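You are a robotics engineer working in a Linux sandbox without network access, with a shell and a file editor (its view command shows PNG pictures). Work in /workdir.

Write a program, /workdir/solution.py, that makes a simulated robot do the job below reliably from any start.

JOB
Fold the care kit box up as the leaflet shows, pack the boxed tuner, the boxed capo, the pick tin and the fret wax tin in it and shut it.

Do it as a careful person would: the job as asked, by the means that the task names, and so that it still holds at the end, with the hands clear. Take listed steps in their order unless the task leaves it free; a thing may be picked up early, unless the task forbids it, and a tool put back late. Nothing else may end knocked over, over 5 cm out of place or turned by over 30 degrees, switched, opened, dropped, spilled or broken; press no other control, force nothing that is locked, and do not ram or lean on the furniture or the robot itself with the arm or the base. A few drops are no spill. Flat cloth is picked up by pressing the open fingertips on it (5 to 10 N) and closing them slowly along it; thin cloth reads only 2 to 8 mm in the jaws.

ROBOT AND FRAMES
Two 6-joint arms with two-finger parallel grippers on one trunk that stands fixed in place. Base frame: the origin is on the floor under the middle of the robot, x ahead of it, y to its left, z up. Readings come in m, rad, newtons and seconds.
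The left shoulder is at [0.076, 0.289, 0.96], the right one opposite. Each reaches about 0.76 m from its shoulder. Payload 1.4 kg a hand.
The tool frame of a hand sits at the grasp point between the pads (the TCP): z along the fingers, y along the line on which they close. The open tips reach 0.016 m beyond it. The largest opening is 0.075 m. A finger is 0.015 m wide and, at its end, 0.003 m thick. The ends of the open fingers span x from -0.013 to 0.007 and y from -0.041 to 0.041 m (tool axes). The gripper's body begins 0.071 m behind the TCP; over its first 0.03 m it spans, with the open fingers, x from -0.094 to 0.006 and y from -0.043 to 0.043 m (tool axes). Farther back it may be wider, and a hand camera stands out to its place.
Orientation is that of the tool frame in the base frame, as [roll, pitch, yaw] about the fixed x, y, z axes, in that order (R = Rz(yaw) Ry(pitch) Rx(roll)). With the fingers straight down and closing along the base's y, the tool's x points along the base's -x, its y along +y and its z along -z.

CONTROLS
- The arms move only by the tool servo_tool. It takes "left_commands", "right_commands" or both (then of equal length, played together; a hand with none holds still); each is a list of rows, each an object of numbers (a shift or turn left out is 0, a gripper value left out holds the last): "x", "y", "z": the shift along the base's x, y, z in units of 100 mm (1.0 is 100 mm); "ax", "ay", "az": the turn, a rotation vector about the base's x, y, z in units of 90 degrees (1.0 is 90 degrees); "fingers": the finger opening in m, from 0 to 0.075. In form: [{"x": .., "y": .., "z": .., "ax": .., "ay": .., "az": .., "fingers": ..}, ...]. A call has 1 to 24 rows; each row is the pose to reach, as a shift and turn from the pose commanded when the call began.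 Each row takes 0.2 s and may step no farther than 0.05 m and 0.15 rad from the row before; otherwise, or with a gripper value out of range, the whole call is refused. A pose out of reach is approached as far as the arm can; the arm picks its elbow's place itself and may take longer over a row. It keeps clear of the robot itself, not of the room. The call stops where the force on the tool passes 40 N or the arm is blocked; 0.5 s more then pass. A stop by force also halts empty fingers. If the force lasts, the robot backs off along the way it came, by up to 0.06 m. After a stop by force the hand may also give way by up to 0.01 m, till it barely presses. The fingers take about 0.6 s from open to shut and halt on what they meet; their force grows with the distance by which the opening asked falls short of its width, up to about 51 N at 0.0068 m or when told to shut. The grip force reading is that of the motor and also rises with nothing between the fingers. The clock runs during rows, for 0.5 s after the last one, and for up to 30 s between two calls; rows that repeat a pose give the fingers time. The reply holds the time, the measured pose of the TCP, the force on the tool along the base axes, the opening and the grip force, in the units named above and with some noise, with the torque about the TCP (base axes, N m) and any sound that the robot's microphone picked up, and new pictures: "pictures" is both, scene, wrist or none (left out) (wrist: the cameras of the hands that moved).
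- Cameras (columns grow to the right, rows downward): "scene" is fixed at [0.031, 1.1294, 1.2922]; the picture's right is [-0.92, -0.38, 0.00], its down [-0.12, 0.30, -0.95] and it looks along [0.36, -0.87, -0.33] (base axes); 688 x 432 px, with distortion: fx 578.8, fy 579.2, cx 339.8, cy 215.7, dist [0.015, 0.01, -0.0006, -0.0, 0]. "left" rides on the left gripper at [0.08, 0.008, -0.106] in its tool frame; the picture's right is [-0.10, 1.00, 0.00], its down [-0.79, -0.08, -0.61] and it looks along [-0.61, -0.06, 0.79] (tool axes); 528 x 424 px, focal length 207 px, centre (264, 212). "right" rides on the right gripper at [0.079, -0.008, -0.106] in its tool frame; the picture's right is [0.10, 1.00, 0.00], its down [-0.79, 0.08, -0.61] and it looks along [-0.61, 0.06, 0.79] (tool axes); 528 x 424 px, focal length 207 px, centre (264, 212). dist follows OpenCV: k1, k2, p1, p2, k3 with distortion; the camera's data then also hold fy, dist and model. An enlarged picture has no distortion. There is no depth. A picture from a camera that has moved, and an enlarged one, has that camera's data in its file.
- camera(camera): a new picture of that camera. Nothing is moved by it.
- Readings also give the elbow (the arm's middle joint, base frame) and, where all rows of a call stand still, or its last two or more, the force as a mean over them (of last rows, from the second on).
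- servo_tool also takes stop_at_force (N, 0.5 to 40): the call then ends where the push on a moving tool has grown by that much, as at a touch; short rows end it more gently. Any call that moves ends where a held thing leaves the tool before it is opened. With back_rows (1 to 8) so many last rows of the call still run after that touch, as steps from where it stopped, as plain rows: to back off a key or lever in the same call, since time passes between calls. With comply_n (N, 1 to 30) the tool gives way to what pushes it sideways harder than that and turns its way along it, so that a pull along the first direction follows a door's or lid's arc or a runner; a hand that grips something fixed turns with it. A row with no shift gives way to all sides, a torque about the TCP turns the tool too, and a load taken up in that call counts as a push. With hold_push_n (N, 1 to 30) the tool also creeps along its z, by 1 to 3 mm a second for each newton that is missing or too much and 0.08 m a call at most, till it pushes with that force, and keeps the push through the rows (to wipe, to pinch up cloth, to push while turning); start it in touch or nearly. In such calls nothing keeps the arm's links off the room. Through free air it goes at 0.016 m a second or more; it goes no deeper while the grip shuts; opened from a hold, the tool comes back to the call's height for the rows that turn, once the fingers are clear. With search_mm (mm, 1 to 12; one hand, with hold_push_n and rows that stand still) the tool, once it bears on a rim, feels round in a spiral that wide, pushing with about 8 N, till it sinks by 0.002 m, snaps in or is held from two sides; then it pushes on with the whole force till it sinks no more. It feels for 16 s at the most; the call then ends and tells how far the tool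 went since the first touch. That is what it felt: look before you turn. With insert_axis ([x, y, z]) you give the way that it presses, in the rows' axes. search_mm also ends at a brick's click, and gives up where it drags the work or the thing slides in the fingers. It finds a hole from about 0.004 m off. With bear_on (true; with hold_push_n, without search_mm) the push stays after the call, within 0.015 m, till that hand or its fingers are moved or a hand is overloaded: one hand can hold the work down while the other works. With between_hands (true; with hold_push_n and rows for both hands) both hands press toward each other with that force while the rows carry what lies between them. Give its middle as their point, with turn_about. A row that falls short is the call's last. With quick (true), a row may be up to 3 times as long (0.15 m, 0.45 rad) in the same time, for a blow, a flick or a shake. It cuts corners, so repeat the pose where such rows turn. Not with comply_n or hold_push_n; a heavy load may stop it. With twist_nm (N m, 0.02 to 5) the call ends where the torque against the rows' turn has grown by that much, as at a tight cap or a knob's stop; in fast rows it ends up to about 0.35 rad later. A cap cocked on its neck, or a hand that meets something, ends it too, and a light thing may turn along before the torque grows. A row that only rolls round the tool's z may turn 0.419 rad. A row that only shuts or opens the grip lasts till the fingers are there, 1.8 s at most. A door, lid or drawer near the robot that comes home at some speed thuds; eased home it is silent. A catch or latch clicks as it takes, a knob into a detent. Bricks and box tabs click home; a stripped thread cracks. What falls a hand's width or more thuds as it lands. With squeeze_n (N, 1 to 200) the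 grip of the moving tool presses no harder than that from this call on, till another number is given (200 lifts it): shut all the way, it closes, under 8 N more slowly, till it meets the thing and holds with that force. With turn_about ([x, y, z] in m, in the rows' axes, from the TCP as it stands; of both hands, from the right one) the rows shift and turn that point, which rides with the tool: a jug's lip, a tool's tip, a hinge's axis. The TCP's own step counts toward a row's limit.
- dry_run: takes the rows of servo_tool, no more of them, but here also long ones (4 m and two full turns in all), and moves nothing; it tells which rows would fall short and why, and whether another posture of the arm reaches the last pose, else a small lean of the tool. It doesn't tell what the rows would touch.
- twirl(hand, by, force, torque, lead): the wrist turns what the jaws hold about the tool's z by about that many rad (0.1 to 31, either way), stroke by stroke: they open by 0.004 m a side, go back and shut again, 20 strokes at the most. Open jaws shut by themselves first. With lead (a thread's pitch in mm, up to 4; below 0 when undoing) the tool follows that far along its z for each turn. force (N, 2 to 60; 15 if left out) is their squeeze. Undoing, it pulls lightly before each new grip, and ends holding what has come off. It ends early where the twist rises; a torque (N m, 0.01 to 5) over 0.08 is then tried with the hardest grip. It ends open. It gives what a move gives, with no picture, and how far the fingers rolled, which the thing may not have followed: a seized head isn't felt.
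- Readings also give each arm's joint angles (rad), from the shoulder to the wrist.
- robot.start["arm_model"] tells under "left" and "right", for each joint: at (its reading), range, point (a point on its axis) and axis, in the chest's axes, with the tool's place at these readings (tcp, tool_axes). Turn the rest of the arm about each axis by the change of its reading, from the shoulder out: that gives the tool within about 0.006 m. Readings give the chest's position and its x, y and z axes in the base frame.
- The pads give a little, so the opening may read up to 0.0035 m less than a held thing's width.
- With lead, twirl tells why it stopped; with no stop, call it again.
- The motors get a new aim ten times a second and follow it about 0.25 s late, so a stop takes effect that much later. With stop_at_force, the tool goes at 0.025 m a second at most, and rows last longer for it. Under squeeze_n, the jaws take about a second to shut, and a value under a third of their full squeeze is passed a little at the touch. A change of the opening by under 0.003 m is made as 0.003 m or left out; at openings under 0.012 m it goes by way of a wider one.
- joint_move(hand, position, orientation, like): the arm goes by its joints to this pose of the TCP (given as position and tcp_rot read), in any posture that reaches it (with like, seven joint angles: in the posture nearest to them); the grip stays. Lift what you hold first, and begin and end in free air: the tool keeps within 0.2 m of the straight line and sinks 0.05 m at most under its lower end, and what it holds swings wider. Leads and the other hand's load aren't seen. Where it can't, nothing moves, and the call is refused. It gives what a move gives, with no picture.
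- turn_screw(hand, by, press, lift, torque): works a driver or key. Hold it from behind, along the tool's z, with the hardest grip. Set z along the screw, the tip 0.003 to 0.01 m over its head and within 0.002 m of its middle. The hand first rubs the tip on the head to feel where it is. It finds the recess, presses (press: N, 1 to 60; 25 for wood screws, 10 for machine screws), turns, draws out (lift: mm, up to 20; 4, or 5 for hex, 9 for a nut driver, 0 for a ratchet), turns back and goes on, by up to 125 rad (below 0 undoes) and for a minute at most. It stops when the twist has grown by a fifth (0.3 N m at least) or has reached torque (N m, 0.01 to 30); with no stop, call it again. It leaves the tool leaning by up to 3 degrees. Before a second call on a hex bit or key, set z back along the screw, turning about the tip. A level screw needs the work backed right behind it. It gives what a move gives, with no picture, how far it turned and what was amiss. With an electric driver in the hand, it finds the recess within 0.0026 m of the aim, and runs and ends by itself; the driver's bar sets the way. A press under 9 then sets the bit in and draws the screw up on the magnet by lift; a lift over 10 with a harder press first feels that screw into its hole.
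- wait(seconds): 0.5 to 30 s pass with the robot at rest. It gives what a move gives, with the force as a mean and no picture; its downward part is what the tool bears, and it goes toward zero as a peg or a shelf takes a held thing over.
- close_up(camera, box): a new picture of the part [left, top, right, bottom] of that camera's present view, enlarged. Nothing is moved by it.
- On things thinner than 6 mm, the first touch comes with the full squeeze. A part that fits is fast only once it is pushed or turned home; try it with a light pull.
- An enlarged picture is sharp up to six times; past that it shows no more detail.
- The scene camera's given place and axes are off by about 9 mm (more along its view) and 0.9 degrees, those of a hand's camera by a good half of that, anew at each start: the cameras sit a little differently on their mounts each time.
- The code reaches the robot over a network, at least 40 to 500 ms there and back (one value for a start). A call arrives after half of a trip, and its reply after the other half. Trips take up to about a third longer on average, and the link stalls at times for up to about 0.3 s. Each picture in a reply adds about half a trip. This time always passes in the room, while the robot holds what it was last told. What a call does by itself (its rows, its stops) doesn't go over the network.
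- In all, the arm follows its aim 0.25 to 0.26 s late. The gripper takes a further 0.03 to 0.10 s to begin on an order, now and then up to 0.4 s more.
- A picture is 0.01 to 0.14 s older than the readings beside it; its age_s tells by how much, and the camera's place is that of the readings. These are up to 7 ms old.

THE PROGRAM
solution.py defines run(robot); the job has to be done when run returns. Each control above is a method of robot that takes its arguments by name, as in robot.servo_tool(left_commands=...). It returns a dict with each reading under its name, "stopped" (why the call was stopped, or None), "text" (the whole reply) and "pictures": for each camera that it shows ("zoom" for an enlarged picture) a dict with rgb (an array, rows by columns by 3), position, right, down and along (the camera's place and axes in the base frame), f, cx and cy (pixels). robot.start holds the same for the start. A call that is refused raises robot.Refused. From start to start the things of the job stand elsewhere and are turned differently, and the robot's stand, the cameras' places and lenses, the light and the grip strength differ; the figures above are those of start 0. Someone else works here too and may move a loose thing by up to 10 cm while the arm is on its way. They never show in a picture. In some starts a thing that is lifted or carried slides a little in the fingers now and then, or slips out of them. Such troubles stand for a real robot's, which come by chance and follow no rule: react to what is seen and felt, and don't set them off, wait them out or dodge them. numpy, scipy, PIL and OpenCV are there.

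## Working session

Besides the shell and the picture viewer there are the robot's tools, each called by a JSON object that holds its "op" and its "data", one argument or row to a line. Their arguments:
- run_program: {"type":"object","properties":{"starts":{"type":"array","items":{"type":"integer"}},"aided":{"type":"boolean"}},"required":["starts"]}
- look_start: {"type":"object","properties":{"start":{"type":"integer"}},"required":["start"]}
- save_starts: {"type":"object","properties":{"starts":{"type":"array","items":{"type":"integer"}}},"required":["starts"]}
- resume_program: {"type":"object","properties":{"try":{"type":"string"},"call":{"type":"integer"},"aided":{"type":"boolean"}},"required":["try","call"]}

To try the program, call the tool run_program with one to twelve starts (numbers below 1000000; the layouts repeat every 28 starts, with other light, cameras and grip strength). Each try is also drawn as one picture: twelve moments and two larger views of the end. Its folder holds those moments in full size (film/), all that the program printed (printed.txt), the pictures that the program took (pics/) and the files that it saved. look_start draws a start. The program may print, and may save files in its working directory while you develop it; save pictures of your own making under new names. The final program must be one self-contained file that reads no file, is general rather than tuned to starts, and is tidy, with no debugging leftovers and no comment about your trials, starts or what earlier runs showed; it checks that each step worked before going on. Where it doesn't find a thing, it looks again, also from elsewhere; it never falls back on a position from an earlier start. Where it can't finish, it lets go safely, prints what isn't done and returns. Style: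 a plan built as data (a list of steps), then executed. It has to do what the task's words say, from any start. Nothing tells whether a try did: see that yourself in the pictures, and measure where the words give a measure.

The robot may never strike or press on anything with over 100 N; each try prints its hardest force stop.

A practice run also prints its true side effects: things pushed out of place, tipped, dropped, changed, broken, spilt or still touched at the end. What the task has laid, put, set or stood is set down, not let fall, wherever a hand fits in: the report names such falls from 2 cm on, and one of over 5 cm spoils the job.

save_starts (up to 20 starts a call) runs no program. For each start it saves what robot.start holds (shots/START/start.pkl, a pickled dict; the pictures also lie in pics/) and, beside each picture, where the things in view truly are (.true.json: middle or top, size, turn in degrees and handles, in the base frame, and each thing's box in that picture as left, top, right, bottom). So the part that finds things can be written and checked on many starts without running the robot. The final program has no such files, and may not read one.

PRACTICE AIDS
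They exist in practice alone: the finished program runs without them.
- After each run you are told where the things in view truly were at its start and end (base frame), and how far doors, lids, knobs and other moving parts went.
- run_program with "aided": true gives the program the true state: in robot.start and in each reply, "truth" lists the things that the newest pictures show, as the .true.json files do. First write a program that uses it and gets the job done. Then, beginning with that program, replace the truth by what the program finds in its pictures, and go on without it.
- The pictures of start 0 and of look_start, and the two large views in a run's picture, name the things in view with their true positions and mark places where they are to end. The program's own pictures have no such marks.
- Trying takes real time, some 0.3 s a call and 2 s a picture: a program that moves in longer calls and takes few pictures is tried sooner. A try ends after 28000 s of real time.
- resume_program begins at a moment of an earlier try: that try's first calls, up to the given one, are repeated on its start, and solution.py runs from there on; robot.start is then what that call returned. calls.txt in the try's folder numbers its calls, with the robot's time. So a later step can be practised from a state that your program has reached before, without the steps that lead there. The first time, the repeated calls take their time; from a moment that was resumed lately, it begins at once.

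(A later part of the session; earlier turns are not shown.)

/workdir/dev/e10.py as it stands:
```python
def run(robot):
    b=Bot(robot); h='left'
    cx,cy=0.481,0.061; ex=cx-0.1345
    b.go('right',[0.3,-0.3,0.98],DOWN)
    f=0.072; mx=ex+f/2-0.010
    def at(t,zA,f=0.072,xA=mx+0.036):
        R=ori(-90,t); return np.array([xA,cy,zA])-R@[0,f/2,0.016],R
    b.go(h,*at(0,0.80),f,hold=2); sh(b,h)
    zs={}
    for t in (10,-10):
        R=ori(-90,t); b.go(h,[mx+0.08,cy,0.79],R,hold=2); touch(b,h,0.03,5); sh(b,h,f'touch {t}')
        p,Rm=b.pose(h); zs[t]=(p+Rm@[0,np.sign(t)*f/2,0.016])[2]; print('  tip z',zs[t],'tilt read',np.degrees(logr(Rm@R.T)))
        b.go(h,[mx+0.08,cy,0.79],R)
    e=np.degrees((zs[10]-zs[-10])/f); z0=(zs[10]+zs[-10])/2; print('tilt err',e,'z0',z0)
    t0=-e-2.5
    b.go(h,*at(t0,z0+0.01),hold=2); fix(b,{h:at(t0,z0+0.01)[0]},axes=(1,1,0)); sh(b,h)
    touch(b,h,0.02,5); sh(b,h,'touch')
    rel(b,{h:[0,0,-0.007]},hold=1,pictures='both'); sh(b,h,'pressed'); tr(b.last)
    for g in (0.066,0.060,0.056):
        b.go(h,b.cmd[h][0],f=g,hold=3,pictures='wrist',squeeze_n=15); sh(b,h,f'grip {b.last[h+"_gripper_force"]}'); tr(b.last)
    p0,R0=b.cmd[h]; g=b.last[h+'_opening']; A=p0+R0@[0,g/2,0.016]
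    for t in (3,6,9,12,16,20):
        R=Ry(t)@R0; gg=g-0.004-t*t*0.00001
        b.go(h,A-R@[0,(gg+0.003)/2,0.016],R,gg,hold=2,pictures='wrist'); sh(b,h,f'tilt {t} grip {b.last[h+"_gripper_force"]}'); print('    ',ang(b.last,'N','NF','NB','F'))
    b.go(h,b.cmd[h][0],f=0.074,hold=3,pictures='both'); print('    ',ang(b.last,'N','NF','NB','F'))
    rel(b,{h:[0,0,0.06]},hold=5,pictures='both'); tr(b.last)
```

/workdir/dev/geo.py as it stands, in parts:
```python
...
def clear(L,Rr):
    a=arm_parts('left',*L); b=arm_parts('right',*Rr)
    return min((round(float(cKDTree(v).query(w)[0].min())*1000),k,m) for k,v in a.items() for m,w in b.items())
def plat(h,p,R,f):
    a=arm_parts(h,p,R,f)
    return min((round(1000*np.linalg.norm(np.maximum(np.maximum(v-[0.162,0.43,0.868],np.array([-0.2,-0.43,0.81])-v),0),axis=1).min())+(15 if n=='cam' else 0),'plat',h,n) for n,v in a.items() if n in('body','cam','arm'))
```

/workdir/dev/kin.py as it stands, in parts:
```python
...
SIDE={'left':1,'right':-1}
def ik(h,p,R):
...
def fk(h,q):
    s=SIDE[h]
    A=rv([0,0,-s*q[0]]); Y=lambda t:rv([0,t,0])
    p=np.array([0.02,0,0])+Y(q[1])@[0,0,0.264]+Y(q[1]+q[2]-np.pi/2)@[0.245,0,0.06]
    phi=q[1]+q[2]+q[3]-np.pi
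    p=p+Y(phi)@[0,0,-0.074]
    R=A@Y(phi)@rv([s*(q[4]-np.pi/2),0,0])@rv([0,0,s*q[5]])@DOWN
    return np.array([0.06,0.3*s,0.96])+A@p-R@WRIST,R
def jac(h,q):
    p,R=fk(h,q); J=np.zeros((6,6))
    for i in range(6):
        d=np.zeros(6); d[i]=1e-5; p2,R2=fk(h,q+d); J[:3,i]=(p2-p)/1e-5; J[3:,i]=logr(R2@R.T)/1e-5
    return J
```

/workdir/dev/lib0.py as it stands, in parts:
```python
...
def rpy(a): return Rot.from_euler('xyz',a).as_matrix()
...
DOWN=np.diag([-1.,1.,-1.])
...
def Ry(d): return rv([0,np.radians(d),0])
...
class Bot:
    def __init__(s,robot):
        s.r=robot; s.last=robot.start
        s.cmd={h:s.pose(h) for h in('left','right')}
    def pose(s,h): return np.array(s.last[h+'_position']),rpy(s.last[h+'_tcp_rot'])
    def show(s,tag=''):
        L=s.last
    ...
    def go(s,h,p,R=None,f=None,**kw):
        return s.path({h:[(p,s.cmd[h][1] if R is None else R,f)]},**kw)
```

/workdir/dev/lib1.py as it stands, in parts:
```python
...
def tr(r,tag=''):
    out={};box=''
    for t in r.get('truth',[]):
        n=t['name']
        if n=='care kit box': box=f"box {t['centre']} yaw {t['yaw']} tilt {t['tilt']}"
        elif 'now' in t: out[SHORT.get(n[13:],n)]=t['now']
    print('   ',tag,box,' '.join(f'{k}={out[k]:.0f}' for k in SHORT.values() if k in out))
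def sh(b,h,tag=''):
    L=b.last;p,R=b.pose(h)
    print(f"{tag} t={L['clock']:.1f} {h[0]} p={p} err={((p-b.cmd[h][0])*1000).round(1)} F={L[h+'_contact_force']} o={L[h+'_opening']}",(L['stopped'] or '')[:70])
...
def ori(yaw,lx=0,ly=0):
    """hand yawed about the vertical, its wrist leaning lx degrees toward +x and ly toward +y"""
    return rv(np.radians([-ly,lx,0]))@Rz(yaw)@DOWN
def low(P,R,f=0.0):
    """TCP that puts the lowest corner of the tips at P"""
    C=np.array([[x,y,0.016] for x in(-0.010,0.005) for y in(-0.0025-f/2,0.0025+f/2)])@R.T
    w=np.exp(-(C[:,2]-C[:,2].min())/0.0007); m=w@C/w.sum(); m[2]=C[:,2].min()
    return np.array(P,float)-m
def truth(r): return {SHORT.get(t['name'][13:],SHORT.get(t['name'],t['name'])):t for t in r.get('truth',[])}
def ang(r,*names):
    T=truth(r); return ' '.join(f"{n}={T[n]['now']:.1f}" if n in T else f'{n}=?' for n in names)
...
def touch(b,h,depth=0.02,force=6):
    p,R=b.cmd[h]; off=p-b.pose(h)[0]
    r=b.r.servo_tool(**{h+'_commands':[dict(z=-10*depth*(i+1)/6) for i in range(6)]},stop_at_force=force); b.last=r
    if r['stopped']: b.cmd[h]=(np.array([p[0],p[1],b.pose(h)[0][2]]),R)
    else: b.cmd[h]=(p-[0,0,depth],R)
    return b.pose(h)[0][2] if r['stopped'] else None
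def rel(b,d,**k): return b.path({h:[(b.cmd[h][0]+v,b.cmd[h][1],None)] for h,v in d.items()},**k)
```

```bash
cd /workdir; python3 - <<'E'
s=open('dev/e10.py').read()
a=s.index("    rel(b,{h:[0,0,-0.007]}")
s=s[:a]+'''    rel(b,{h:[0,0,-0.013]},hold=1,pictures='wrist'); sh(b,h,'pressed'); tr(b.last)
    for g in (0.064,0.058,0.054,0.050,0.046):
        b.go(h,b.cmd[h][0],f=g,hold=3,pictures='wrist',squeeze_n=20); sh(b,h,f'grip {b.last[h+"_gripper_force"]}'); tr(b.last)
        if b.last[h+"_gripper_force"]>6: break
    p0,R0=b.cmd[h]; g=b.last[h+'_opening']; A=p0+R0@[0,g/2,0.016]
    for t in (3,6,9,12,16,20,24,28):
        R=Ry(t)@R0; gg=b.last[h+'_opening']-0.005
        b.go(h,A-R@[0,(gg+0.003)/2,0.016],R,gg,hold=2,pictures='wrist'); sh(b,h,f'tilt {t} grip {b.last[h+"_gripper_force"]}'); print('    ',ang(b.last,'N','NF','NB','F'),truth(b.last)['box']['centre'])
    b.go(h,b.cmd[h][0],f=0.074,hold=3,pictures='both'); print('    ',ang(b.last,'N','NF','NB','F'))
    rel(b,{h:[0,0,0.06]},hold=5,pictures='both'); tr(b.last)
'''
s=s.replace("t0=-e-2.5","t0=-e-1.5")
open('dev/e10.py','w').write(s)
E
./mk e10; python3 dev/mock.py 7
```

```text
calls 27call 25 line [64, 155] clear (57, 'plat', 'left', 'arm') ik (0.01, 'left', 0, array([ 0.6 ,  1.43,  0.58,  1.52,  1.32, -1.02]))
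call 26 line [64, 156] clear (57, 'plat', 'left', 'arm') ik (0.01, 'left', 0, array([ 0.6 ,  1.43,  0.58,  1.52,  1.32, -1.02]))
call 27 line [130, 157] clear (58, 'plat', 'left', 'arm') ik (-0.13, 'left', 6, array([ 0.6 ,  1.34,  0.53,  1.67,  1.32, -1.02]))
```

{"op": "run_program", "data": {
  "starts": [7],
  "aided": true
}}

```text
start 7: the program ran to its end; ended at 45 s after 24 calls; force stops 0; side effects: care box is still touched; care box right side is still touched; picture: runs/018_start7/film.png
truly, at the start (base frame, m): care kit box middle [0.481, 0.061, 0.754], turned -180.0 degrees; boxed tuner middle [0.593, 0.363, 0.764], turned 142.0 degrees; care kit box inside top [0.481, 0.059, 0.756], turned -180.0 degrees; boxed capo middle [0.369, 0.361, 0.762], turned 16.0 degrees; pick tin middle [0.595, -0.301, 0.761], turned -121.0 degrees; fret wax tin middle [0.357, -0.326, 0.762], turned 81.0 degrees; care kit box right lid wing middle [0.383, -0.139, 0.754], turned to 0.0 degrees (shut 90.0, open 0.0); care kit box right back ear middle [0.372, -0.04, 0.754], turned to 0.0 degrees (shut 90.0, open 0.0); care kit box lid middle [0.483, -0.136, 0.754], turned to 0.0 degrees (shut 90.0, open 0.0); care kit box back wall middle [0.482, -0.04, 0.754], turned to -0.0 degrees (shut 90.0, open 0.0); care kit box right side middle [0.371, 0.06, 0.754], turned to 0.0 degrees (shut 90.0, open 0.0); care kit box lid flap middle [0.483, -0.227, 0.754], turned to 0.0 degrees (shut 90.0, open 0.0); red plug middle [0.325, 0.663, 0.747], turned 13.0 degrees; packing board middle [0.482, 0.014, 0.746], turned -90.0 degrees; red plug middle [0.365, 0.663, 0.747], turned 171.0 degrees; yellow plug middle [0.395, 0.663, 0.747], turned 119.0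 degrees
truly, at the end (base frame, m): care kit box middle [0.511, 0.051, 0.754], turned -179.0 degrees; boxed tuner middle [0.593, 0.363, 0.764], turned 142.0 degrees; care kit box inside top [0.511, 0.05, 0.756], turned -179.0 degrees; boxed capo middle [0.369, 0.361, 0.762], turned 16.0 degrees; pick tin middle [0.595, -0.301, 0.761], turned -121.0 degrees; fret wax tin middle [0.357, -0.326, 0.762], turned 81.0 degrees; care kit box right side middle [0.401, 0.05, 0.758], turned to 8.8 degrees (shut 90.0, open 0.0); care kit box right front ear middle [0.4, 0.152, 0.758], turned to 0.0 degrees (shut 90.0, open 0.0); packing board middle [0.482, 0.014, 0.746], turned -90.0 degrees; care kit box right back ear middle [0.403, -0.05, 0.758], turned to 0.1 degrees (shut 90.0, open 0.0); care kit box front wall middle [0.51, 0.152, 0.755], turned to 0.1 degrees (shut 90.0, open 0.0); care kit box back wall middle [0.513, -0.049, 0.755], turned to 0.1 degrees (shut 90.0, open 0.0); care kit box wall top middle [0.509, 0.18, 0.755], turned to -0.0 degrees (shut 90.0, open 0.0); care kit box inner wall middle [0.509, 0.207, 0.755], turned to -0.0 degrees (shut 90.0, open 0.0); care kit box right lid wing middle [0.414, -0.149, 0.755], turned to 0.0 degrees (shut 90.0, open 0.0); care kit box left side middle [0.622, 0.053, 0.755], turned to 0.0 degrees (shut 90.0, open 0.0)
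truly, parts that move: care kit box right lid wing turns from 90 (shut) to 0 (open) degrees: 0 at the start, 0 to 0 on the way, 0 at the end; care kit box right back ear turns from 90 (shut) to 0 (open) degrees: 0 at the start, 0 to 0.1 on the way, 0.1 at the end; care kit box lid turns from 90 (shut) to 0 (open) degrees: 0 at the start, 0 to 0 on the way, 0 at the end; care kit box back wall turns from 90 (shut) to 0 (open) degrees: -0 at the start, -0 to 0.1 on the way, 0.1 at the end; care kit box right side turns from 90 (shut) to 0 (open) degrees: 0 at the start, 0 to 28.1 on the way, 8.8 at the end; care kit box lid flap turns from 90 (shut) to 0 (open) degrees: 0 at the start, 0 to 0 on the way, 0 at the end; care kit box right front ear turns from 90 (shut) to 0 (open) degrees: -0 at the start, -0 to -0 on the way, 0 at the end; care kit box front wall turns from 90 (shut) to 0 (open) degrees: -0 at the start, -0 to 0.1 on the way, 0.1 at the end
tip z 0.7572849116900817 tilt read [ 0.2327  0.5107 -0.7894]
tilt err 1.3806783273489434 z0 0.7581524174681158
 t=19.0 l p=[0.3734 0.0595 0.7827] err=[0.4 1.3 0.4] F=[-1.4, 2.3, -0.1] o=0.072 
touch t=21.1 l p=[0.3733 0.0589 0.7719] err=[0.3 0.7 0. ] F=[-3.3, 3.5, 1.4] o=0.072 stopped in row 6 (left hand): the force on the tool changed by as much
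pressed t=22.4 l p=[0.3731 0.0603 0.7697] err=[ 0.1  2.1 10.8] F=[1.3, -1.9, 20.2] o=0.0717 
     box [0.481, 0.061, 0.754] yaw -180.0 tilt 0 NF=0 NB=0 N=0 F=0 W=0 T=-0 I=-0 B=0 NW=0
grip 0.0 t=24.4 l p=[0.371  0.0611 0.7691] err=[-2.   2.9 10.2] F=[-1.8, -0.3, 20.8] o=0.0655 
     box [0.481, 0.061, 0.754] yaw -180.0 tilt 0 NF=0 NB=0 N=0 F=0 W=0 T=-0 I=-0 B=0 NW=0
grip 5.8 t=26.4 l p=[0.3691 0.0616 0.7693] err=[-3.9  3.4 10.4] F=[-3.4, 0.1, 18.7] o=0.0585 
     box [0.48, 0.061, 0.754] yaw -180.0 tilt 0 NF=0 NB=0 N=0 F=0 W=0 T=-0 I=-0 B=0 NW=0
grip 10.5 t=28.4 l p=[0.3679 0.0621 0.7691] err=[-5.1  3.9 10.2] F=[-3.1, -3.3, 19.4] o=0.0557 
     box [0.48, 0.061, 0.754] yaw -180.0 tilt 0 NF=0 NB=0 N=0 F=0 W=0 T=-0 I=-0 B=0 NW=0
tilt 3 grip 13.3 t=30.0 l p=[0.3685 0.0624 0.7708] err=[-6.3  4.2 10.4] F=[-8.2, -0.3, 17.8] o=0.0532 
     N=4.1 NF=0.0 NB=0.1 F=0.0 [0.48, 0.061, 0.754]
tilt 6 grip 12.2 t=31.6 l p=[0.3685 0.0631 0.7724] err=[-8.4  4.9 10.7] F=[-6.7, -1.1, 17.6] o=0.0504 
     N=7.6 NF=0.0 NB=0.1 F=0.0 [0.481, 0.061, 0.754]
tilt 9 grip 11.4 t=33.2 l p=[0.3688 0.0635 0.7739] err=[-10.4   5.3  11.1] F=[-6.7, 0.0, 15.4] o=0.0476 
     N=11.3 NF=0.0 NB=0.1 F=0.0 [0.481, 0.061, 0.754]
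tilt 12 grip 9.3 t=34.8 l p=[0.3688 0.0634 0.7755] err=[-12.8   5.2  11.8] F=[-6.0, 1.2, 14.4] o=0.0442 
     N=14.4 NF=0.0 NB=0.1 F=0.0 [0.481, 0.061, 0.754]
tilt 16 grip 16.0 t=36.4 l p=[0.3709 0.0639 0.7773] err=[-13.8   5.7  12.6] F=[-5.5, 0.5, 13.8] o=0.0437 
     N=19.2 NF=0.0 NB=0.1 F=0.0 [0.481, 0.061, 0.754]
tilt 20 grip 14.5 t=38.0 l p=[0.3716 0.0642 0.7794] err=[-14.8   6.   13.7] F=[-7.2, 1.1, 13.3] o=0.0414 
     N=23.4 NF=0.0 NB=0.1 F=0.0 [0.481, 0.061, 0.754]
tilt 24 grip 14.7 t=39.6 l p=[0.3732 0.0644 0.7811] err=[-15.8   6.2  14.8] F=[-7.0, 1.2, 11.3] o=0.0389 
     N=28.1 NF=0.0 NB=0.1 F=0.0 [0.481, 0.061, 0.754]
tilt 28 grip 16.6 t=41.4 l p=[0.3906 0.0572 0.7808] err=[-1.1 -1.  14.2] F=[-5.6, 3.1, 21.6] o=0.0384 
     N=25.9 NF=0.0 NB=0.1 F=0.0 [0.502, 0.053, 0.754]
SHORT left hand out of reach, approached as far as the arm can row 1 (row 1: joint 4 at its end (1 is at the shoulder); short by 0.0 m and 0.07 rad)
```

```bash
cd /workdir; tail -8 runs/018_start7/calls.txt | cut -c1-150; cat > dev/e11.py <<'E'
def run(robot):
    b=Bot(robot); h='left'
    b.go(h,b.cmd[h][0],f=0.06,hold=3,pictures='wrist'); print('opened',ang(b.last,'N'))
    b.go(h,b.cmd[h][0]+[-0.01,0,0.03],ori(-90,10),hold=1,pictures='wrist'); print('up',ang(b.last,'N'))
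    R=ori(-90,-30,15)
    b.go(h,[0.33,0.14,0.83],R,0,hold=10,pictures='both'); print('away',ang(b.last,'N')); tr(b.last)
    cx,cy,_=truth(b.last)['box']['centre']; kx=cx-0.0865; y=cy+0.04
    Rr=ori(90,0,-8)
    b.go('right',[cx+0.01,cy-0.05,0.86],Rr,0); b.go('right',[cx+0.01,cy-0.05,0.785],hold=1); touch(b,'right',0.025,5); rel(b,{'right':[0,0,-0.007]},hold=1); sh(b,'right')
    def P(x,z): return low([kx+x/1000,y,0.753+z/1000],R)
    b.go(h,P(-62,20),hold=1); b.go(h,P(-62,3),hold=2,pictures='both'); sh(b,h,ang(b.last,'N'))
    for x,z in ((-50,3),(-44,3),(-38,5),(-32,8),(-26,12)):
        b.go(h,P(x,z),hold=2,pictures='wrist'); sh(b,h,ang(b.last,'N'))
    for x,z in ((-20,17),(-12,25),(0,30),(10,30),(20,28),(28,22),(35,18)):
        b.go(h,P(x,z),step=0.01,hold=2,pictures='wrist'); sh(b,h,ang(b.last,'N'))
        b.go(h,P(x-30,max(z-8,5)),hold=2,pictures='wrist'); print('   released',ang(b.last,'N'))
    b.go(h,P(-50,30),hold=2,pictures='both'); tr(b.last)
    for i in range(3): b.last=robot.wait(seconds=20); b.last=robot.camera(camera='scene'); tr(b.last)
E
./mk e11
```

```text
17 31.6 s servo_tool
18 33.2 s servo_tool
19 34.8 s servo_tool
20 36.4 s servo_tool
21 38.0 s servo_tool
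22 39.6 s servo_tool
23 41.4 s servo_tool
24 44.1 s servo_tool
```

{"op": "resume_program", "data": {
  "try": "018_start7",
  "call": 22,
  "aided": true
}}

```text
start 7: the program ran to its end; ended at 51 s after 4 calls; force stops 0; side effects: none; picture: runs/019_start7/film.png
truly, at the start (base frame, m): care kit box middle [0.481, 0.061, 0.754], turned -180.0 degrees; boxed tuner middle [0.593, 0.363, 0.764], turned 142.0 degrees; care kit box inside top [0.481, 0.059, 0.756], turned -180.0 degrees; boxed capo middle [0.369, 0.361, 0.762], turned 16.0 degrees; pick tin middle [0.595, -0.301, 0.761], turned -121.0 degrees; fret wax tin middle [0.357, -0.326, 0.762], turned 81.0 degrees; care kit box right lid wing middle [0.383, -0.139, 0.754], turned to 0.0 degrees (shut 90.0, open 0.0); care kit box right back ear middle [0.372, -0.04, 0.754], turned to 0.0 degrees (shut 90.0, open 0.0); care kit box lid middle [0.483, -0.136, 0.754], turned to 0.0 degrees (shut 90.0, open 0.0); care kit box back wall middle [0.482, -0.04, 0.754], turned to -0.0 degrees (shut 90.0, open 0.0); care kit box right side middle [0.371, 0.06, 0.754], turned to 0.0 degrees (shut 90.0, open 0.0); care kit box lid flap middle [0.483, -0.227, 0.754], turned to 0.0 degrees (shut 90.0, open 0.0); red plug middle [0.325, 0.663, 0.747], turned 13.0 degrees; packing board middle [0.482, 0.014, 0.746], turned -90.0 degrees; red plug middle [0.365, 0.663, 0.747], turned 171.0 degrees; yellow plug middle [0.395, 0.663, 0.747], turned 119.0 degrees
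truly, at the end (base frame, m): care kit box middle [0.483, 0.062, 0.754], turned -180.0 degrees; boxed tuner middle [0.593, 0.363, 0.764], turned 142.0 degrees; care kit box inside top [0.483, 0.061, 0.756], turned -180.0 degrees; boxed capo middle [0.369, 0.361, 0.762], turned 16.0 degrees; pick tin middle [0.595, -0.301, 0.761], turned -121.0 degrees; fret wax tin middle [0.357, -0.326, 0.762], turned 81.0 degrees; care kit box right front ear middle [0.372, 0.164, 0.757], turned to 0.0 degrees (shut 90.0, open 0.0); care kit box back wall middle [0.483, -0.038, 0.755], turned to 0.1 degrees (shut 90.0, open 0.0); care kit box right side middle [0.372, 0.062, 0.757], turned to 6.9 degrees (shut 90.0, open 0.0); packing board middle [0.482, 0.014, 0.746], turned -90.0 degrees; care kit box right back ear middle [0.373, -0.039, 0.757], turned to 0.1 degrees (shut 90.0, open 0.0); care kit box left back ear middle [0.594, -0.037, 0.755], turned to 0.0 degrees (shut 90.0, open 0.0); care kit box lid middle [0.484, -0.134, 0.755], turned to -0.1 degrees (shut 90.0, open 0.0); care kit box front wall middle [0.482, 0.163, 0.755], turned to 0.1 degrees (shut 90.0, open 0.0); care kit box wall top middle [0.482, 0.191, 0.755], turned to -0.0 degrees (shut 90.0, open 0.0); care kit box left side middle [0.593, 0.063, 0.754], turned to 0.0 degrees (shut 90.0, open 0.0)
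truly, parts that move: care kit box right lid wing turns from 90 (shut) to 0 (open) degrees: 0 at the start, 0 to 0.2 on the way, 0.2 at the end; care kit box right back ear turns from 90 (shut) to 0 (open) degrees: 0 at the start, 0 to 0.1 on the way, 0.1 at the end; care kit box lid turns from 90 (shut) to 0 (open) degrees: 0 at the start, -0.1 to 0 on the way, -0.1 at the end; care kit box back wall turns from 90 (shut) to 0 (open) degrees: -0 at the start, -0 to 0.1 on the way, 0.1 at the end; care kit box right side turns from 90 (shut) to 0 (open) degrees: 0 at the start, 0 to 28.1 on the way, 6.9 at the end; care kit box lid flap turns from 90 (shut) to 0 (open) degrees: 0 at the start, 0 to 0 on the way, 0 at the end; care kit box right front ear turns from 90 (shut) to 0 (open) degrees: -0 at the start, -0 to -0 on the way, 0 at the end; care kit box front wall turns from 90 (shut) to 0 (open) degrees: -0 at the start, -0 to 0.1 on the way, 0.1 at the end
opened N=5.1
up N=6.9
away N=6.9
     box [0.483, 0.062, 0.754] yaw -180.0 tilt 0 NF=0 FF=0 NB=0 N=7 F=0 W=0 T=-0 I=-0 B=0
IK margin right [ 0.26  0.3   0.33  0.35  0.37  0.38  0.37  0.36  0.33  0.28  0.14 -0.04 -0.23] [ 0.6548  1.2976  0.2441  1.5146  1.4602 -0.9113]
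SHORT right hand out of reach, approached as far as the arm can row 12 (row 12: joint 4 at its end (1 is at the shoulder); short by 0.003 m and 0.017 rad)
```

```bash
cd /workdir; sed -i "s/Rr=ori(90,0,-8)/Rr=ori(90,-6,-10)/; s/\[cx+0.01,cy-0.05,0.86\],Rr,0)/[cx-0.03,cy-0.09,0.83],Rr,0)/; s/cx+0.01,cy-0.05,0.785/cx-0.02,cy-0.055,0.785/" dev/e11.py; ./mk e11; python3 - <<'E'
for f in('lib0','kin','lib1','geo'): exec(open(f'/workdir/dev/{f}.py').read())
cx,cy=0.483,0.062; kx=cx-0.0865; y=cy+0.04
Rr=ori(90,-6,-10); R=ori(-90,-30,15)
print(ik('right',[cx-0.03,cy-0.09,0.83],Rr),ik('right',[cx-0.02,cy-0.055,0.785],Rr))
for x,z in ((-62,3),(-20,17),(35,18)):
    p=low([kx+x/1000,y,0.753+z/1000],R); print(ik('left',p,R)[1],clear((p,R,0),(np.array([cx-0.02,cy-0.055,0.772]),Rr,0)),plat('left',p,R,0))
E
```

```text
(array([ 0.652 ,  0.8287,  1.244 ,  0.8794,  1.4961, -0.9117]), np.float64(0.6363722616220985)) (array([ 0.6954,  1.0219,  1.0687,  0.8585,  1.5043, -0.869 ]), np.float64(0.4363864626723235))
0.5247313730184073 (80, 'body', 'body') (70, 'plat', 'left', 'body')
0.6570050674448416 (37, 'body', 'body') (79, 'plat', 'left', 'arm')
0.8473015274801323 (0, 'f+', 'body') (76, 'plat', 'left', 'arm')
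```

{"op": "resume_program", "data": {
  "try": "018_start7",
  "call": 22,
  "aided": true
}}

```text
start 7: the program ran to its end; ended at 161 s after 35 calls; force stops 0; side effects: care box is still touched; picture: runs/020_start7/film.png
truly, at the start (base frame, m): care kit box middle [0.481, 0.061, 0.754], turned -180.0 degrees; boxed tuner middle [0.593, 0.363, 0.764], turned 142.0 degrees; care kit box inside top [0.481, 0.059, 0.756], turned -180.0 degrees; boxed capo middle [0.369, 0.361, 0.762], turned 16.0 degrees; pick tin middle [0.595, -0.301, 0.761], turned -121.0 degrees; fret wax tin middle [0.357, -0.326, 0.762], turned 81.0 degrees; care kit box right lid wing middle [0.383, -0.139, 0.754], turned to 0.0 degrees (shut 90.0, open 0.0); care kit box right back ear middle [0.372, -0.04, 0.754], turned to 0.0 degrees (shut 90.0, open 0.0); care kit box lid middle [0.483, -0.136, 0.754], turned to 0.0 degrees (shut 90.0, open 0.0); care kit box back wall middle [0.482, -0.04, 0.754], turned to -0.0 degrees (shut 90.0, open 0.0); care kit box right side middle [0.371, 0.06, 0.754], turned to 0.0 degrees (shut 90.0, open 0.0); care kit box lid flap middle [0.483, -0.227, 0.754], turned to 0.0 degrees (shut 90.0, open 0.0); red plug middle [0.325, 0.663, 0.747], turned 13.0 degrees; packing board middle [0.482, 0.014, 0.746], turned -90.0 degrees; red plug middle [0.365, 0.663, 0.747], turned 171.0 degrees; yellow plug middle [0.395, 0.663, 0.747], turned 119.0 degrees
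truly, at the end (base frame, m): care kit box middle [0.517, 0.041, 0.754], turned 165.0 degrees; boxed tuner middle [0.593, 0.363, 0.764], turned 142.0 degrees; care kit box inside top [0.516, 0.04, 0.756], turned 165.0 degrees; boxed capo middle [0.369, 0.361, 0.762], turned 16.0 degrees; pick tin middle [0.595, -0.301, 0.761], turned -121.0 degrees; fret wax tin middle [0.357, -0.326, 0.762], turned 81.0 degrees; packing board middle [0.482, 0.014, 0.746], turned -90.0 degrees; care kit box back wall middle [0.491, -0.056, 0.754], turned to 0.1 degrees (shut 90.0, open 0.0); care kit box right side middle [0.41, 0.07, 0.757], turned to 5.2 degrees (shut 90.0, open 0.0); care kit box right back ear middle [0.384, -0.027, 0.757], turned to 0.8 degrees (shut 90.0, open 0.0); care kit box right front ear middle [0.436, 0.169, 0.757], turned to 0.4 degrees (shut 90.0, open 0.0); care kit box lid middle [0.466, -0.148, 0.755], turned to -0.0 degrees (shut 90.0, open 0.0); care kit box left back ear middle [0.597, -0.084, 0.755], turned to 0.1 degrees (shut 90.0, open 0.0); care kit box left side middle [0.623, 0.013, 0.755], turned to 0.1 degrees (shut 90.0, open 0.0); care kit box right lid wing middle [0.368, -0.125, 0.755], turned to 0.2 degrees (shut 90.0, open 0.0); care kit box front wall middle [0.543, 0.139, 0.755], turned to 0.0 degrees (shut 90.0, open 0.0)
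truly, parts that move: care kit box right lid wing turns from 90 (shut) to 0 (open) degrees: 0 at the start, 0 to 0.2 on the way, 0.2 at the end; care kit box right back ear turns from 90 (shut) to 0 (open) degrees: 0 at the start, 0 to 0.9 on the way, 0.8 at the end; care kit box lid turns from 90 (shut) to 0 (open) degrees: 0 at the start, -0.1 to 0 on the way, -0 at the end; care kit box back wall turns from 90 (shut) to 0 (open) degrees: -0 at the start, -0 to 0.1 on the way, 0.1 at the end; care kit box right side turns from 90 (shut) to 0 (open) degrees: 0 at the start, -0.2 to 28.1 on the way, 5.2 at the end; care kit box lid flap turns from 90 (shut) to 0 (open) degrees: 0 at the start, 0 to 0 on the way, 0 at the end; care kit box right front ear turns from 90 (shut) to 0 (open) degrees: 0 at the start, 0 to 0.5 on the way, 0.4 at the end; care kit box front wall turns from 90 (shut) to 0 (open) degrees: 0 at the start, 0 to 0.1 on the way, 0 at the end
opened N=5.1
up N=6.9
away N=6.9
     box [0.483, 0.062, 0.754] yaw -180.0 tilt 0 NF=0 FF=0 NB=0 N=7 F=0 W=0 T=-0 I=-0 B=0
 t=55.5 r p=[0.4634 0.0065 0.7772] err=[ 0.4 -0.5  5.3] F=[-4.7, -4.0, 8.1] o=0.0 
N=-0.2 t=58.4 l p=[0.3538 0.1036 0.7687] err=[25.5  2.3 -3.1] F=[-14.2, 4.2, 26.2] o=0.0 
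N=-0.1 t=60.2 l p=[0.367  0.1045 0.7692] err=[26.7  3.2 -2.6] F=[-13.4, 3.4, 21.4] o=0.0 
N=-0.2 t=61.8 l p=[0.373  0.105  0.7692] err=[26.7  3.7 -2.6] F=[-13.2, 3.0, 19.7] o=0.0 
N=-0.1 t=63.4 l p=[0.3773 0.1052 0.7695] err=[25.   3.9 -4.3] F=[-12.7, 3.6, 18.0] o=0.0 
N=-0.1 t=65.0 l p=[0.3813 0.1055 0.7701] err=[23.   4.2 -6.7] F=[-11.9, 2.9, 17.5] o=0.0 
N=-0.1 t=66.7 l p=[0.384  0.1058 0.771 ] err=[19.7  4.5 -9.8] F=[-9.9, 3.4, 12.8] o=0.0 
N=-0.1 t=68.3 l p=[0.386  0.1057 0.7721] err=[ 15.7   4.4 -13.7] F=[-4.3, 0.9, 7.6] o=0.0 
   released N=5.7
N=6.9 t=72.5 l p=[0.3849 0.1024 0.7728] err=[  6.6   1.1 -21. ] F=[-4.8, 3.4, 1.5] o=0.0 
   released N=6.9
N=6.9 t=76.7 l p=[0.4058 0.0949 0.785 ] err=[ 15.5  -6.4 -13.8] F=[-3.4, 1.4, 2.4] o=0.0 
   released N=5.3
N=5.3 t=80.9 l p=[0.4161 0.0951 0.7842] err=[ 15.8  -6.2 -14.6] F=[-2.9, 2.3, 1.1] o=0.0 
   released N=2.2
N=5.2 t=85.1 l p=[0.4262 0.0953 0.783 ] err=[ 15.9  -6.  -13.8] F=[-2.6, 2.1, 1.5] o=0.0 
   released N=1.6
N=5.2 t=89.2 l p=[0.4339 0.0952 0.7767] err=[ 15.6  -6.1 -14.1] F=[-3.3, 1.5, 1.8] o=0.0 
   released N=3.0
N=5.0 t=93.2 l p=[0.4383 0.0957 0.7732] err=[ 13.   -5.6 -13.6] F=[-11.3, 3.4, 8.0] o=0.0003 
   released N=4.9
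     box [0.518, 0.04, 0.754] yaw 165.0 tilt 0 NF=0 NB=1 FB=0 N=5 F=0 W=0 B=0 L=-0 NW=0
     box [0.517, 0.04, 0.754] yaw 165.0 tilt 0 NF=0 NB=1 FB=0 N=5 F=0 W=0 B=0 L=-0 NW=0
     box [0.517, 0.041, 0.754] yaw 165.0 tilt 0 NF=0 NB=1 FB=0 N=5 F=0 W=0 B=0 L=-0 NW=0
     box [0.517, 0.041, 0.754] yaw 165.0 tilt 0 NF=0 NB=1 FB=0 N=5 F=0 W=0 B=0 L=-0 NW=0
```

```bash
cd /workdir; cat > mk <<'E'
#!/bin/bash
# mk eN [try call]: build solution.py; with try and call, the commanded poses of that moment are put in
cd /workdir; cat dev/lib0.py dev/kin.py dev/lib1.py dev/$1.py > solution.py
if [ -n "$2" ]; then python3 - $2 $3 >> solution.py <<'P'
import sys,json,glob
d=glob.glob(f'runs/{sys.argv[1]}*')[0]
t=[float(l.split()[1]) for l in open(d+'/calls.txt') if l.split()[0]==sys.argv[2]][0]
L=[json.loads(l) for l in open(d+'/log.jsonl')]
e=[l for l in L if l['clock']<t+0.11][-1]
sys.stderr.write(f"resume at {t}, log {e['clock']}\n")
print('RESUME=',e['cmd'])
P
fi
E
python3 - <<'E'
s=open('/workdir/dev/lib0.py').read()
s=s.replace("        s.cmd={h:s.pose(h) for h in('left','right')}\n","        s.cmd={h:s.pose(h) for h in('left','right')}\n        if 'RESUME' in globals(): s.cmd={h:(np.array(v[0]),np.array(v[1])) for h,v in RESUME.items()}\n")
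open('/workdir/dev/lib0.py','w').write(s)
E
./mk e11 018 22; tail -c 300 solution.py
```

```text
-18], [6.441258204238019e-17, -0.36031140458385746, -0.9328320812058344]]], 'right': [[0.3, -0.3, 0.98], [[-1.0, 6.21930230606475e-19, 3.554518970645138e-19], [1.1127932453703321e-18, 0.9999999999999999, 9.176052047361625e-19], [1.3340744016918957e-19, 3.694064870809602e-19, -0.9999999999999998]]]}resume at 39.6, log 39.6
```

{"op": "resume_program", "data": {
  "try": "018_start7",
  "call": 22,
  "aided": true
}}

```text
start 7: the program ran to its end; ended at 161 s after 35 calls; force stops 0; side effects: care box is still touched; picture: runs/021_start7/film.png
truly, at the start (base frame, m): care kit box middle [0.481, 0.061, 0.754], turned -180.0 degrees; boxed tuner middle [0.593, 0.363, 0.764], turned 142.0 degrees; care kit box inside top [0.481, 0.059, 0.756], turned -180.0 degrees; boxed capo middle [0.369, 0.361, 0.762], turned 16.0 degrees; pick tin middle [0.595, -0.301, 0.761], turned -121.0 degrees; fret wax tin middle [0.357, -0.326, 0.762], turned 81.0 degrees; care kit box right lid wing middle [0.383, -0.139, 0.754], turned to 0.0 degrees (shut 90.0, open 0.0); care kit box right back ear middle [0.372, -0.04, 0.754], turned to 0.0 degrees (shut 90.0, open 0.0); care kit box lid middle [0.483, -0.136, 0.754], turned to 0.0 degrees (shut 90.0, open 0.0); care kit box back wall middle [0.482, -0.04, 0.754], turned to -0.0 degrees (shut 90.0, open 0.0); care kit box right side middle [0.371, 0.06, 0.754], turned to 0.0 degrees (shut 90.0, open 0.0); care kit box lid flap middle [0.483, -0.227, 0.754], turned to 0.0 degrees (shut 90.0, open 0.0); red plug middle [0.325, 0.663, 0.747], turned 13.0 degrees; packing board middle [0.482, 0.014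, 0.746], turned -90.0 degrees; red plug middle [0.365, 0.663, 0.747], turned 171.0 degrees; yellow plug middle [0.395, 0.663, 0.747], turned 119.0 degrees
truly, at the end (base frame, m): care kit box middle [0.497, 0.058, 0.754], turned 175.0 degrees; boxed tuner middle [0.593, 0.363, 0.764], turned 142.0 degrees; care kit box inside top [0.497, 0.056, 0.756], turned 175.0 degrees; boxed capo middle [0.369, 0.361, 0.762], turned 16.0 degrees; pick tin middle [0.595, -0.301, 0.761], turned -121.0 degrees; fret wax tin middle [0.357, -0.326, 0.762], turned 81.0 degrees; packing board middle [0.482, 0.014, 0.746], turned -90.0 degrees; care kit box back wall middle [0.488, -0.043, 0.754], turned to 0.1 degrees (shut 90.0, open 0.0); care kit box right side middle [0.388, 0.068, 0.758], turned to 9.2 degrees (shut 90.0, open 0.0); care kit box right front ear middle [0.397, 0.17, 0.758], turned to 0.0 degrees (shut 90.0, open 0.0); care kit box right back ear middle [0.379, -0.032, 0.758], turned to 0.0 degrees (shut 90.0, open 0.0); care kit box lid middle [0.48, -0.138, 0.755], turned to -0.1 degrees (shut 90.0, open 0.0); care kit box left back ear middle [0.598, -0.052, 0.755], turned to 0.3 degrees (shut 90.0, open 0.0); care kit box left side middle [0.608, 0.048, 0.755], turned to 0.1 degrees (shut 90.0, open 0.0); care kit box right lid wing middle [0.38, -0.132, 0.755], turned to 0.2 degrees (shut 90.0, open 0.0); care kit box front wall middle [0.506, 0.158, 0.755], turned to 0.0 degrees (shut 90.0, open 0.0)
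truly, parts that move: care kit box right lid wing turns from 90 (shut) to 0 (open) degrees: 0 at the start, 0 to 0.2 on the way, 0.2 at the end; care kit box right back ear turns from 90 (shut) to 0 (open) degrees: 0 at the start, 0 to 0.1 on the way, 0 at the end; care kit box lid turns from 90 (shut) to 0 (open) degrees: 0 at the start, -0.1 to 0 on the way, -0.1 at the end; care kit box back wall turns from 90 (shut) to 0 (open) degrees: -0 at the start, -0 to 0.1 on the way, 0.1 at the end; care kit box right side turns from 90 (shut) to 0 (open) degrees: 0 at the start, 0 to 28.1 on the way, 9.2 at the end; care kit box lid flap turns from 90 (shut) to 0 (open) degrees: 0 at the start, 0 to 0 on the way, 0 at the end; care kit box right front ear turns from 90 (shut) to 0 (open) degrees: 0 at the start, 0 to 0 on the way, 0 at the end; care kit box front wall turns from 90 (shut) to 0 (open) degrees: 0 at the start, 0 to 0.1 on the way, 0 at the end
opened N=5.1
up N=6.9
away N=6.9
     box [0.483, 0.062, 0.754] yaw -180.0 tilt 0 NF=0 FF=0 NB=0 N=7 F=0 W=0 T=-0 I=-0 B=0
 t=55.6 r p=[0.4649 0.0059 0.7773] err=[ 1.9 -1.1  5. ] F=[-5.6, -4.7, 7.8] o=0.0 
N=6.9 t=58.5 l p=[0.3254 0.1029 0.7716] err=[-2.9  1.6 -0.2] F=[-0.1, 0.2, 2.4] o=0.0 
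N=6.2 t=60.3 l p=[0.3358 0.1053 0.7706] err=[-4.5  4.  -1.2] F=[-4.9, 1.1, 5.0] o=0.0 
N=6.8 t=61.9 l p=[0.3392 0.1062 0.7702] err=[-7.1  4.9 -1.6] F=[-7.9, 0.8, 10.7] o=0.0 
N=7.2 t=63.5 l p=[0.3433 0.1066 0.7706] err=[-9.   5.3 -3.2] F=[-8.9, 3.0, 8.6] o=0.0 
N=7.6 t=65.1 l p=[0.3487 0.1078 0.7712] err=[-9.6  6.5 -5.6] F=[-5.6, 2.9, 3.5] o=0.0 
N=9.4 t=66.7 l p=[0.3532 0.1093 0.7734] err=[-11.1   8.   -7.4] F=[-3.1, 0.3, -2.9] o=0.0 
N=12.8 t=68.3 l p=[0.3571 0.1108 0.7766] err=[-13.2   9.5  -9.2] F=[-3.6, 1.3, -4.5] o=0.0 
   released N=10.6
N=10.6 t=72.5 l p=[0.3783 0.1025 0.7948] err=[-0.   1.2  1. ] F=[-3.0, 1.5, 1.5] o=0.0 
   released N=10.6
N=10.6 t=76.7 l p=[0.3899 0.1022 0.8   ] err=[-0.4  0.9  1.2] F=[-3.1, 1.4, 1.6] o=0.0 
   released N=10.6
N=10.6 t=80.9 l p=[0.4006 0.1019 0.7996] err=[0.3 0.6 0.8] F=[-2.0, 0.5, 1.2] o=0.0 
   released N=10.6
N=10.6 t=85.1 l p=[0.4101 0.1025 0.7976] err=[-0.2  1.2  0.8] F=[-2.6, 2.3, 1.5] o=0.0 
   released N=10.6
N=10.6 t=89.2 l p=[0.4178 0.1026 0.7917] err=[-0.5  1.3  0.9] F=[-3.0, 1.8, 0.5] o=0.0 
   released N=10.1
N=10.1 t=93.2 l p=[0.425  0.1024 0.7883] err=[-0.3  1.1  1.5] F=[-4.0, 1.5, 0.9] o=0.0 
   released N=9.2
     box [0.498, 0.057, 0.754] yaw 175.0 tilt 0 NF=0 NB=0 FB=0 N=9 F=0 W=0 B=0 L=-0 NW=0
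     box [0.498, 0.057, 0.754] yaw 175.0 tilt 0 NF=0 NB=0 FB=0 N=9 F=0 W=0 B=0 L=-0 NW=0
     box [0.498, 0.058, 0.754] yaw 175.0 tilt 0 NF=0 NB=0 FB=0 N=9 F=0 W=0 B=0 L=-0 NW=0
     box [0.497, 0.058, 0.754] yaw 175.0 tilt 0 NF=0 NB=0 FB=0 N=9 F=0 W=0 B=0 L=-0 NW=0
```

```bash
cd /workdir; cat > /tmp/k.py <<'E'
import glob
for f in('lib0','kin','lib1'): exec(open(f'/workdir/dev/{f}.py').read())
X=[];Y=[]
for d in ['017','018','021','012','011','010']:
    for l in open(glob.glob(f'runs/{d}*')[0]+'/log.jsonl'):
        L=json.loads(l)
        if L['stopped']: continue
        for h in SIDE:
            p=np.array(L[h+'_position']);R=rpy(L[h+'_tcp_rot']); q,_=ik(h,p,R); qc,_=ik(h,np.array(L['cmd'][h][0]),np.array(L['cmd'][h][1]))
            tau=jac(h,q).T@np.r_[L[h+'_contact_force'],L[h+'_torque']]
            X.append(q-qc);Y.append(tau)
X=np.array(X);Y=np.array(Y)
import cv2
im=np.full((600,1200,3),255,np.uint8)
for i in range(6):
    k=X[:,i]@Y[:,i]/(X[:,i]@X[:,i]); print(i,'k',k.round(1),'rms',np.std(Y[:,i]-k*X[:,i]).round(2),'range dq deg',np.degrees([X[:,i].min(),X[:,i].max()]).round(2),'tau',Y[:,i].min().round(2),Y[:,i].max().round(2))
    sx=180/np.abs(X[:,i]).max(); sy=140/np.abs(Y[:,i]).max(); ox,oy=200+400*(i%3),150+300*(i//3)
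    cv2.line(im,(ox-190,oy),(ox+190,oy),(200,200,200));cv2.line(im,(ox,oy-140),(ox,oy+140),(200,200,200))
    for x,y in zip(X[:,i],Y[:,i]): cv2.circle(im,(int(ox+x*sx),int(oy-y*sy)),2,(0,0,200),-1)
cv2.imwrite('/tmp/k.png',im)
E
python3 /tmp/k.py
```

```text
Traceback (most recent call last):
  File "/tmp/k.py", line 5, in <module>
    for l in open(glob.glob(f'runs/{d}*')[0]+'/log.jsonl'):
             ~~~~^^^^^^^^^^^^^^^^^^^^^^^^^^^^^^^^^^^^^^^^^
FileNotFoundError: [Errno 2] No such file or directory: 'runs/010_start8/log.jsonl'
```

View /tmp/k.png

```text
The path /tmp/k.png does not exist. Please provide a valid path.
```

```bash
cd /workdir; ls runs/*/log.jsonl; sed -i "s/\['017','018','021','012','011','010'\]/['017','018','021']/" /tmp/k.py; python3 /tmp/k.py
```

```text
runs/011_start8/log.jsonl
runs/012_start7/log.jsonl
runs/013_start7/log.jsonl
runs/014_start7/log.jsonl
runs/015_start7/log.jsonl
runs/016_start7/log.jsonl
runs/017_start7/log.jsonl
runs/018_start7/log.jsonl
runs/019_start7/log.jsonl
runs/020_start7/log.jsonl
runs/021_start7/log.jsonl
0 k 36.4 rms 0.39 range dq deg [-0.42  0.35] tau -0.91 1.99
1 k 194.5 rms 1.93 range dq deg [-2.3   0.54] tau -8.11 2.13
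2 k 116.4 rms 1.01 range dq deg [-1.55  1.62] tau -4.08 2.55
3 k 18.6 rms 0.8 range dq deg [-1.5  6. ] tau -1.83 2.93
4 k 12.7 rms 0.12 range dq deg [-1.39  1.4 ] tau -0.59 0.46
5 k 8.6 rms 0.13 range dq deg [-0.94  5.62] tau -0.31 0.7
```

View /tmp/k.png

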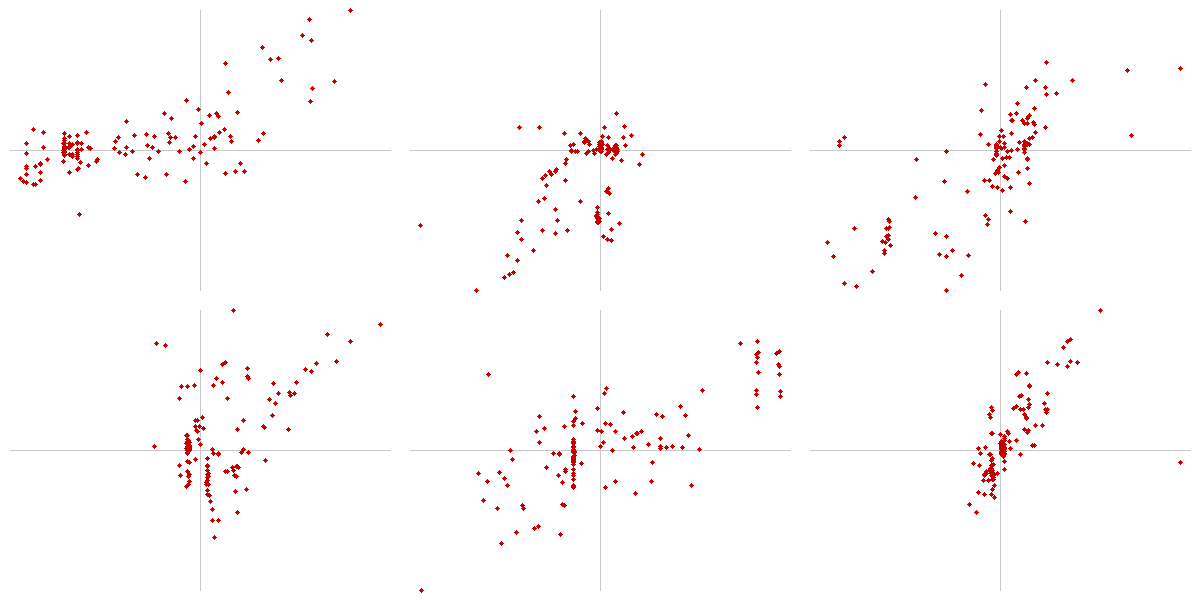

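```bash
cd /workdir; python3 - <<'E'
import json,glob
for s in range(14):
    d={}
    for f in glob.glob(f'shots/{s}/pics/*.true.json'):
        for t in json.load(open(f))['things']: d[t['name']]=t
    g=lambda n:(str(d[n]['centre'][:2])+(f"/{(d[n]['yaw']+360)%180-90+90-180*(((d[n]['yaw']+360)%180)>90):.0f}" if n=='care kit box' else '')) if n in d else '-'
    print(s,*[g(n) for n in('care kit box','packing board','boxed tuner','boxed capo','pick tin','fret wax tin')])
E
```

```text
0 [0.486, 0.025]/0 [0.486, -0.021] [0.57, 0.332] [0.363, 0.245] [0.498, -0.367] [0.383, -0.44]
1 [0.377, 0.125]/4 [0.381, 0.078] [0.451, 0.469] [0.269, 0.436] [0.527, -0.251] [0.404, -0.301]
2 [0.434, -0.042]/1 [0.435, -0.089] [0.517, 0.292] [0.418, 0.317] [0.567, -0.355] [0.496, -0.499]
3 [0.392, 0.229]/-14 [0.359, 0.115] [0.483, 0.494] [0.207, 0.461] [0.43, -0.187] [0.479, -0.267]
4 [0.508, 0.005]/1 [0.509, -0.042] [0.541, 0.225] [0.375, 0.206] [0.473, -0.445] [0.572, -0.45]
5 [0.417, 0.104]/-6 [0.385, 0.018] [0.397, 0.391] [0.312, 0.437] [0.507, -0.235] [0.251, -0.259]
6 [0.482, 0.173]/0 - [0.607, 0.393] [0.357, 0.394] [0.365, -0.225] [0.614, -0.212]
7 [0.481, 0.061]/0 [0.482, 0.014] [0.593, 0.363] [0.369, 0.361] [0.595, -0.301] [0.357, -0.326]
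8 [0.363, 0.07]/0 [0.363, 0.024] [0.394, 0.38] [0.293, 0.299] [0.47, -0.313] [0.283, -0.338]
9 [0.518, 0.085]/9 [0.485, 0.059] [0.548, 0.343] [0.345, 0.322] [0.456, -0.346] [0.599, -0.348]
10 [0.423, 0.015]/2 - [0.451, 0.339] [0.307, 0.292] [0.38, -0.401] [0.298, -0.387]
11 [0.508, 0.155]/1 [0.508, 0.109] [0.636, 0.457] [0.447, 0.507] [0.529, -0.238] [0.607, -0.241]
12 [0.462, 0.027]/0 [0.463, -0.02] [0.583, 0.272] [0.383, 0.379] [0.488, -0.417] [0.378, -0.398]
13 [0.426, 0.132]/-11 [0.375, 0.07] [0.405, 0.435] [0.292, 0.455] [0.341, -0.362] [0.28, -0.253]
```

```bash
cd /workdir; cat >> dev/lib1.py <<'E'
KJ=np.array([200,200,200,25,20,20.])
def loaded(h,p,R,F,at):
    """command that leaves the tool at p,R while it exerts F at the point at"""
    q,_=ik(h,p,R); F=np.array(F,float)
    return fk(h,q+jac(h,q).T@np.r_[F,np.cross(np.array(at)-p,F)]/KJ)
def load(b,h):
    p,R=b.pose(h); q,_=ik(h,p,R); qc,_=ik(h,*b.cmd[h])
    return np.linalg.solve(jac(h,q).T,KJ*(qc-q))[:3].round(1)
def tipw(b,h,s):
    p,R=b.pose(h); return p+R@[0,s*b.last[h+'_opening']/2,0.016]
E
cat > dev/e12.py <<'E'
def run(robot):
    b=Bot(robot); h='left'
    cx,cy=0.363,0.07; ex=cx+0.1345
    b.go('right',[0.3,-0.3,0.98],DOWN)
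    f=0.072; mx=ex-f/2+0.008
    b.go(h,[mx-0.08,cy,0.81],ori(-90),f,hold=2)
    zs={}
    for t in (10,-10):
        R=ori(-90,t); b.go(h,[mx-0.08,cy,0.79],R,hold=1); b.go(h,[mx-0.08,cy,0.775],R,step=0.005,hold=2); sh(b,h,f'touch {t} {load(b,h)}')
        zs[t]=tipw(b,h,np.sign(t))[2]
        b.go(h,[mx-0.08,cy,0.795],R)
    e=np.degrees((zs[10]-zs[-10])/f); z0=(zs[10]+zs[-10])/2; print('tilt err',e,'z0',z0)
    t0=-e+1.8; R0=ori(-90,t0); A=np.array([mx-f/2,cy,z0])
    def pose(t,g,A): R=Ry(-t)@R0; return A-R@[0,-g/2,0.016],R
    p,R=pose(0,f,A); b.go(h,p+[0,0,0.008],R,hold=2)
    b.go(h,*loaded(h,p,R,[0,0,-20],p),step=0.005,hold=2,pictures='wrist'); sh(b,h,f'pressed {load(b,h)}'); tr(b.last)
    b.go(h,b.cmd[h][0],f=0.03,hold=6,pictures='wrist',squeeze_n=7); sh(b,h,f'grip {b.last[h+"_gripper_force"]} {load(b,h)}'); tr(b.last)
    for t in (3,6,10,14,18,22,26,30,35,40,45,50):
        A=tipw(b,h,-1); A[2]=z0; A[1]=cy
        p,R=pose(t,b.last[h+'_opening'],A)
        b.go(h,*loaded(h,p,R,[0,0,-16],A),hold=2,pictures='wrist'); print(f't{t} grip {b.last[h+"_gripper_force"]} o={b.last[h+"_opening"]} A={tipw(b,h,-1)} L={load(b,h)} F={b.last[h+"_contact_force"]}',ang(b.last,'F'),truth(b.last)['box']['centre'])
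    b.last=robot.camera(camera='scene')
    b.go(h,b.pose(h)[0]+[-0.02,0,0.0],b.pose(h)[1],f=0.074,hold=1,pictures='wrist'); print('    ',ang(b.last,'F'))
    rel(b,{h:[-0.04,0,0.04]},hold=2,pictures='both'); tr(b.last)
    b.last=robot.wait(seconds=20); b.last=robot.camera(camera='scene'); tr(b.last)
E
./mk e12; python3 dev/mock.py 8
```

```text
calls 25call 21 line [65, 162] clear (20, 'plat', 'left', 'body') ik (0.73, 'left', 0, array([ 1.09,  0.54,  2.32, -0.01,  2.07, -0.56]))
call 22 line [65, 162] clear (0, 'plat', 'left', 'body') ik (0.68, 'left', 2, array([ 1.18,  0.55,  2.38, -0.07,  2.17, -0.48]))
call 23 line [65, 162] clear (0, 'plat', 'left', 'arm') ik (0.64, 'left', 0, array([ 1.28,  0.57,  2.41, -0.11,  2.26, -0.4 ]))
call 24 line [65, 164] clear (0, 'plat', 'left', 'arm') ik (0.64, 'left', 1, array([ 1.35,  0.56,  2.41, -0.05,  2.28, -0.31]))
call 25 line [131, 165] clear (0, 'plat', 'left', 'body') ik (0.64, 'left', 0, array([ 1.42,  0.48,  2.41,  0.1 ,  2.29, -0.22]))
```

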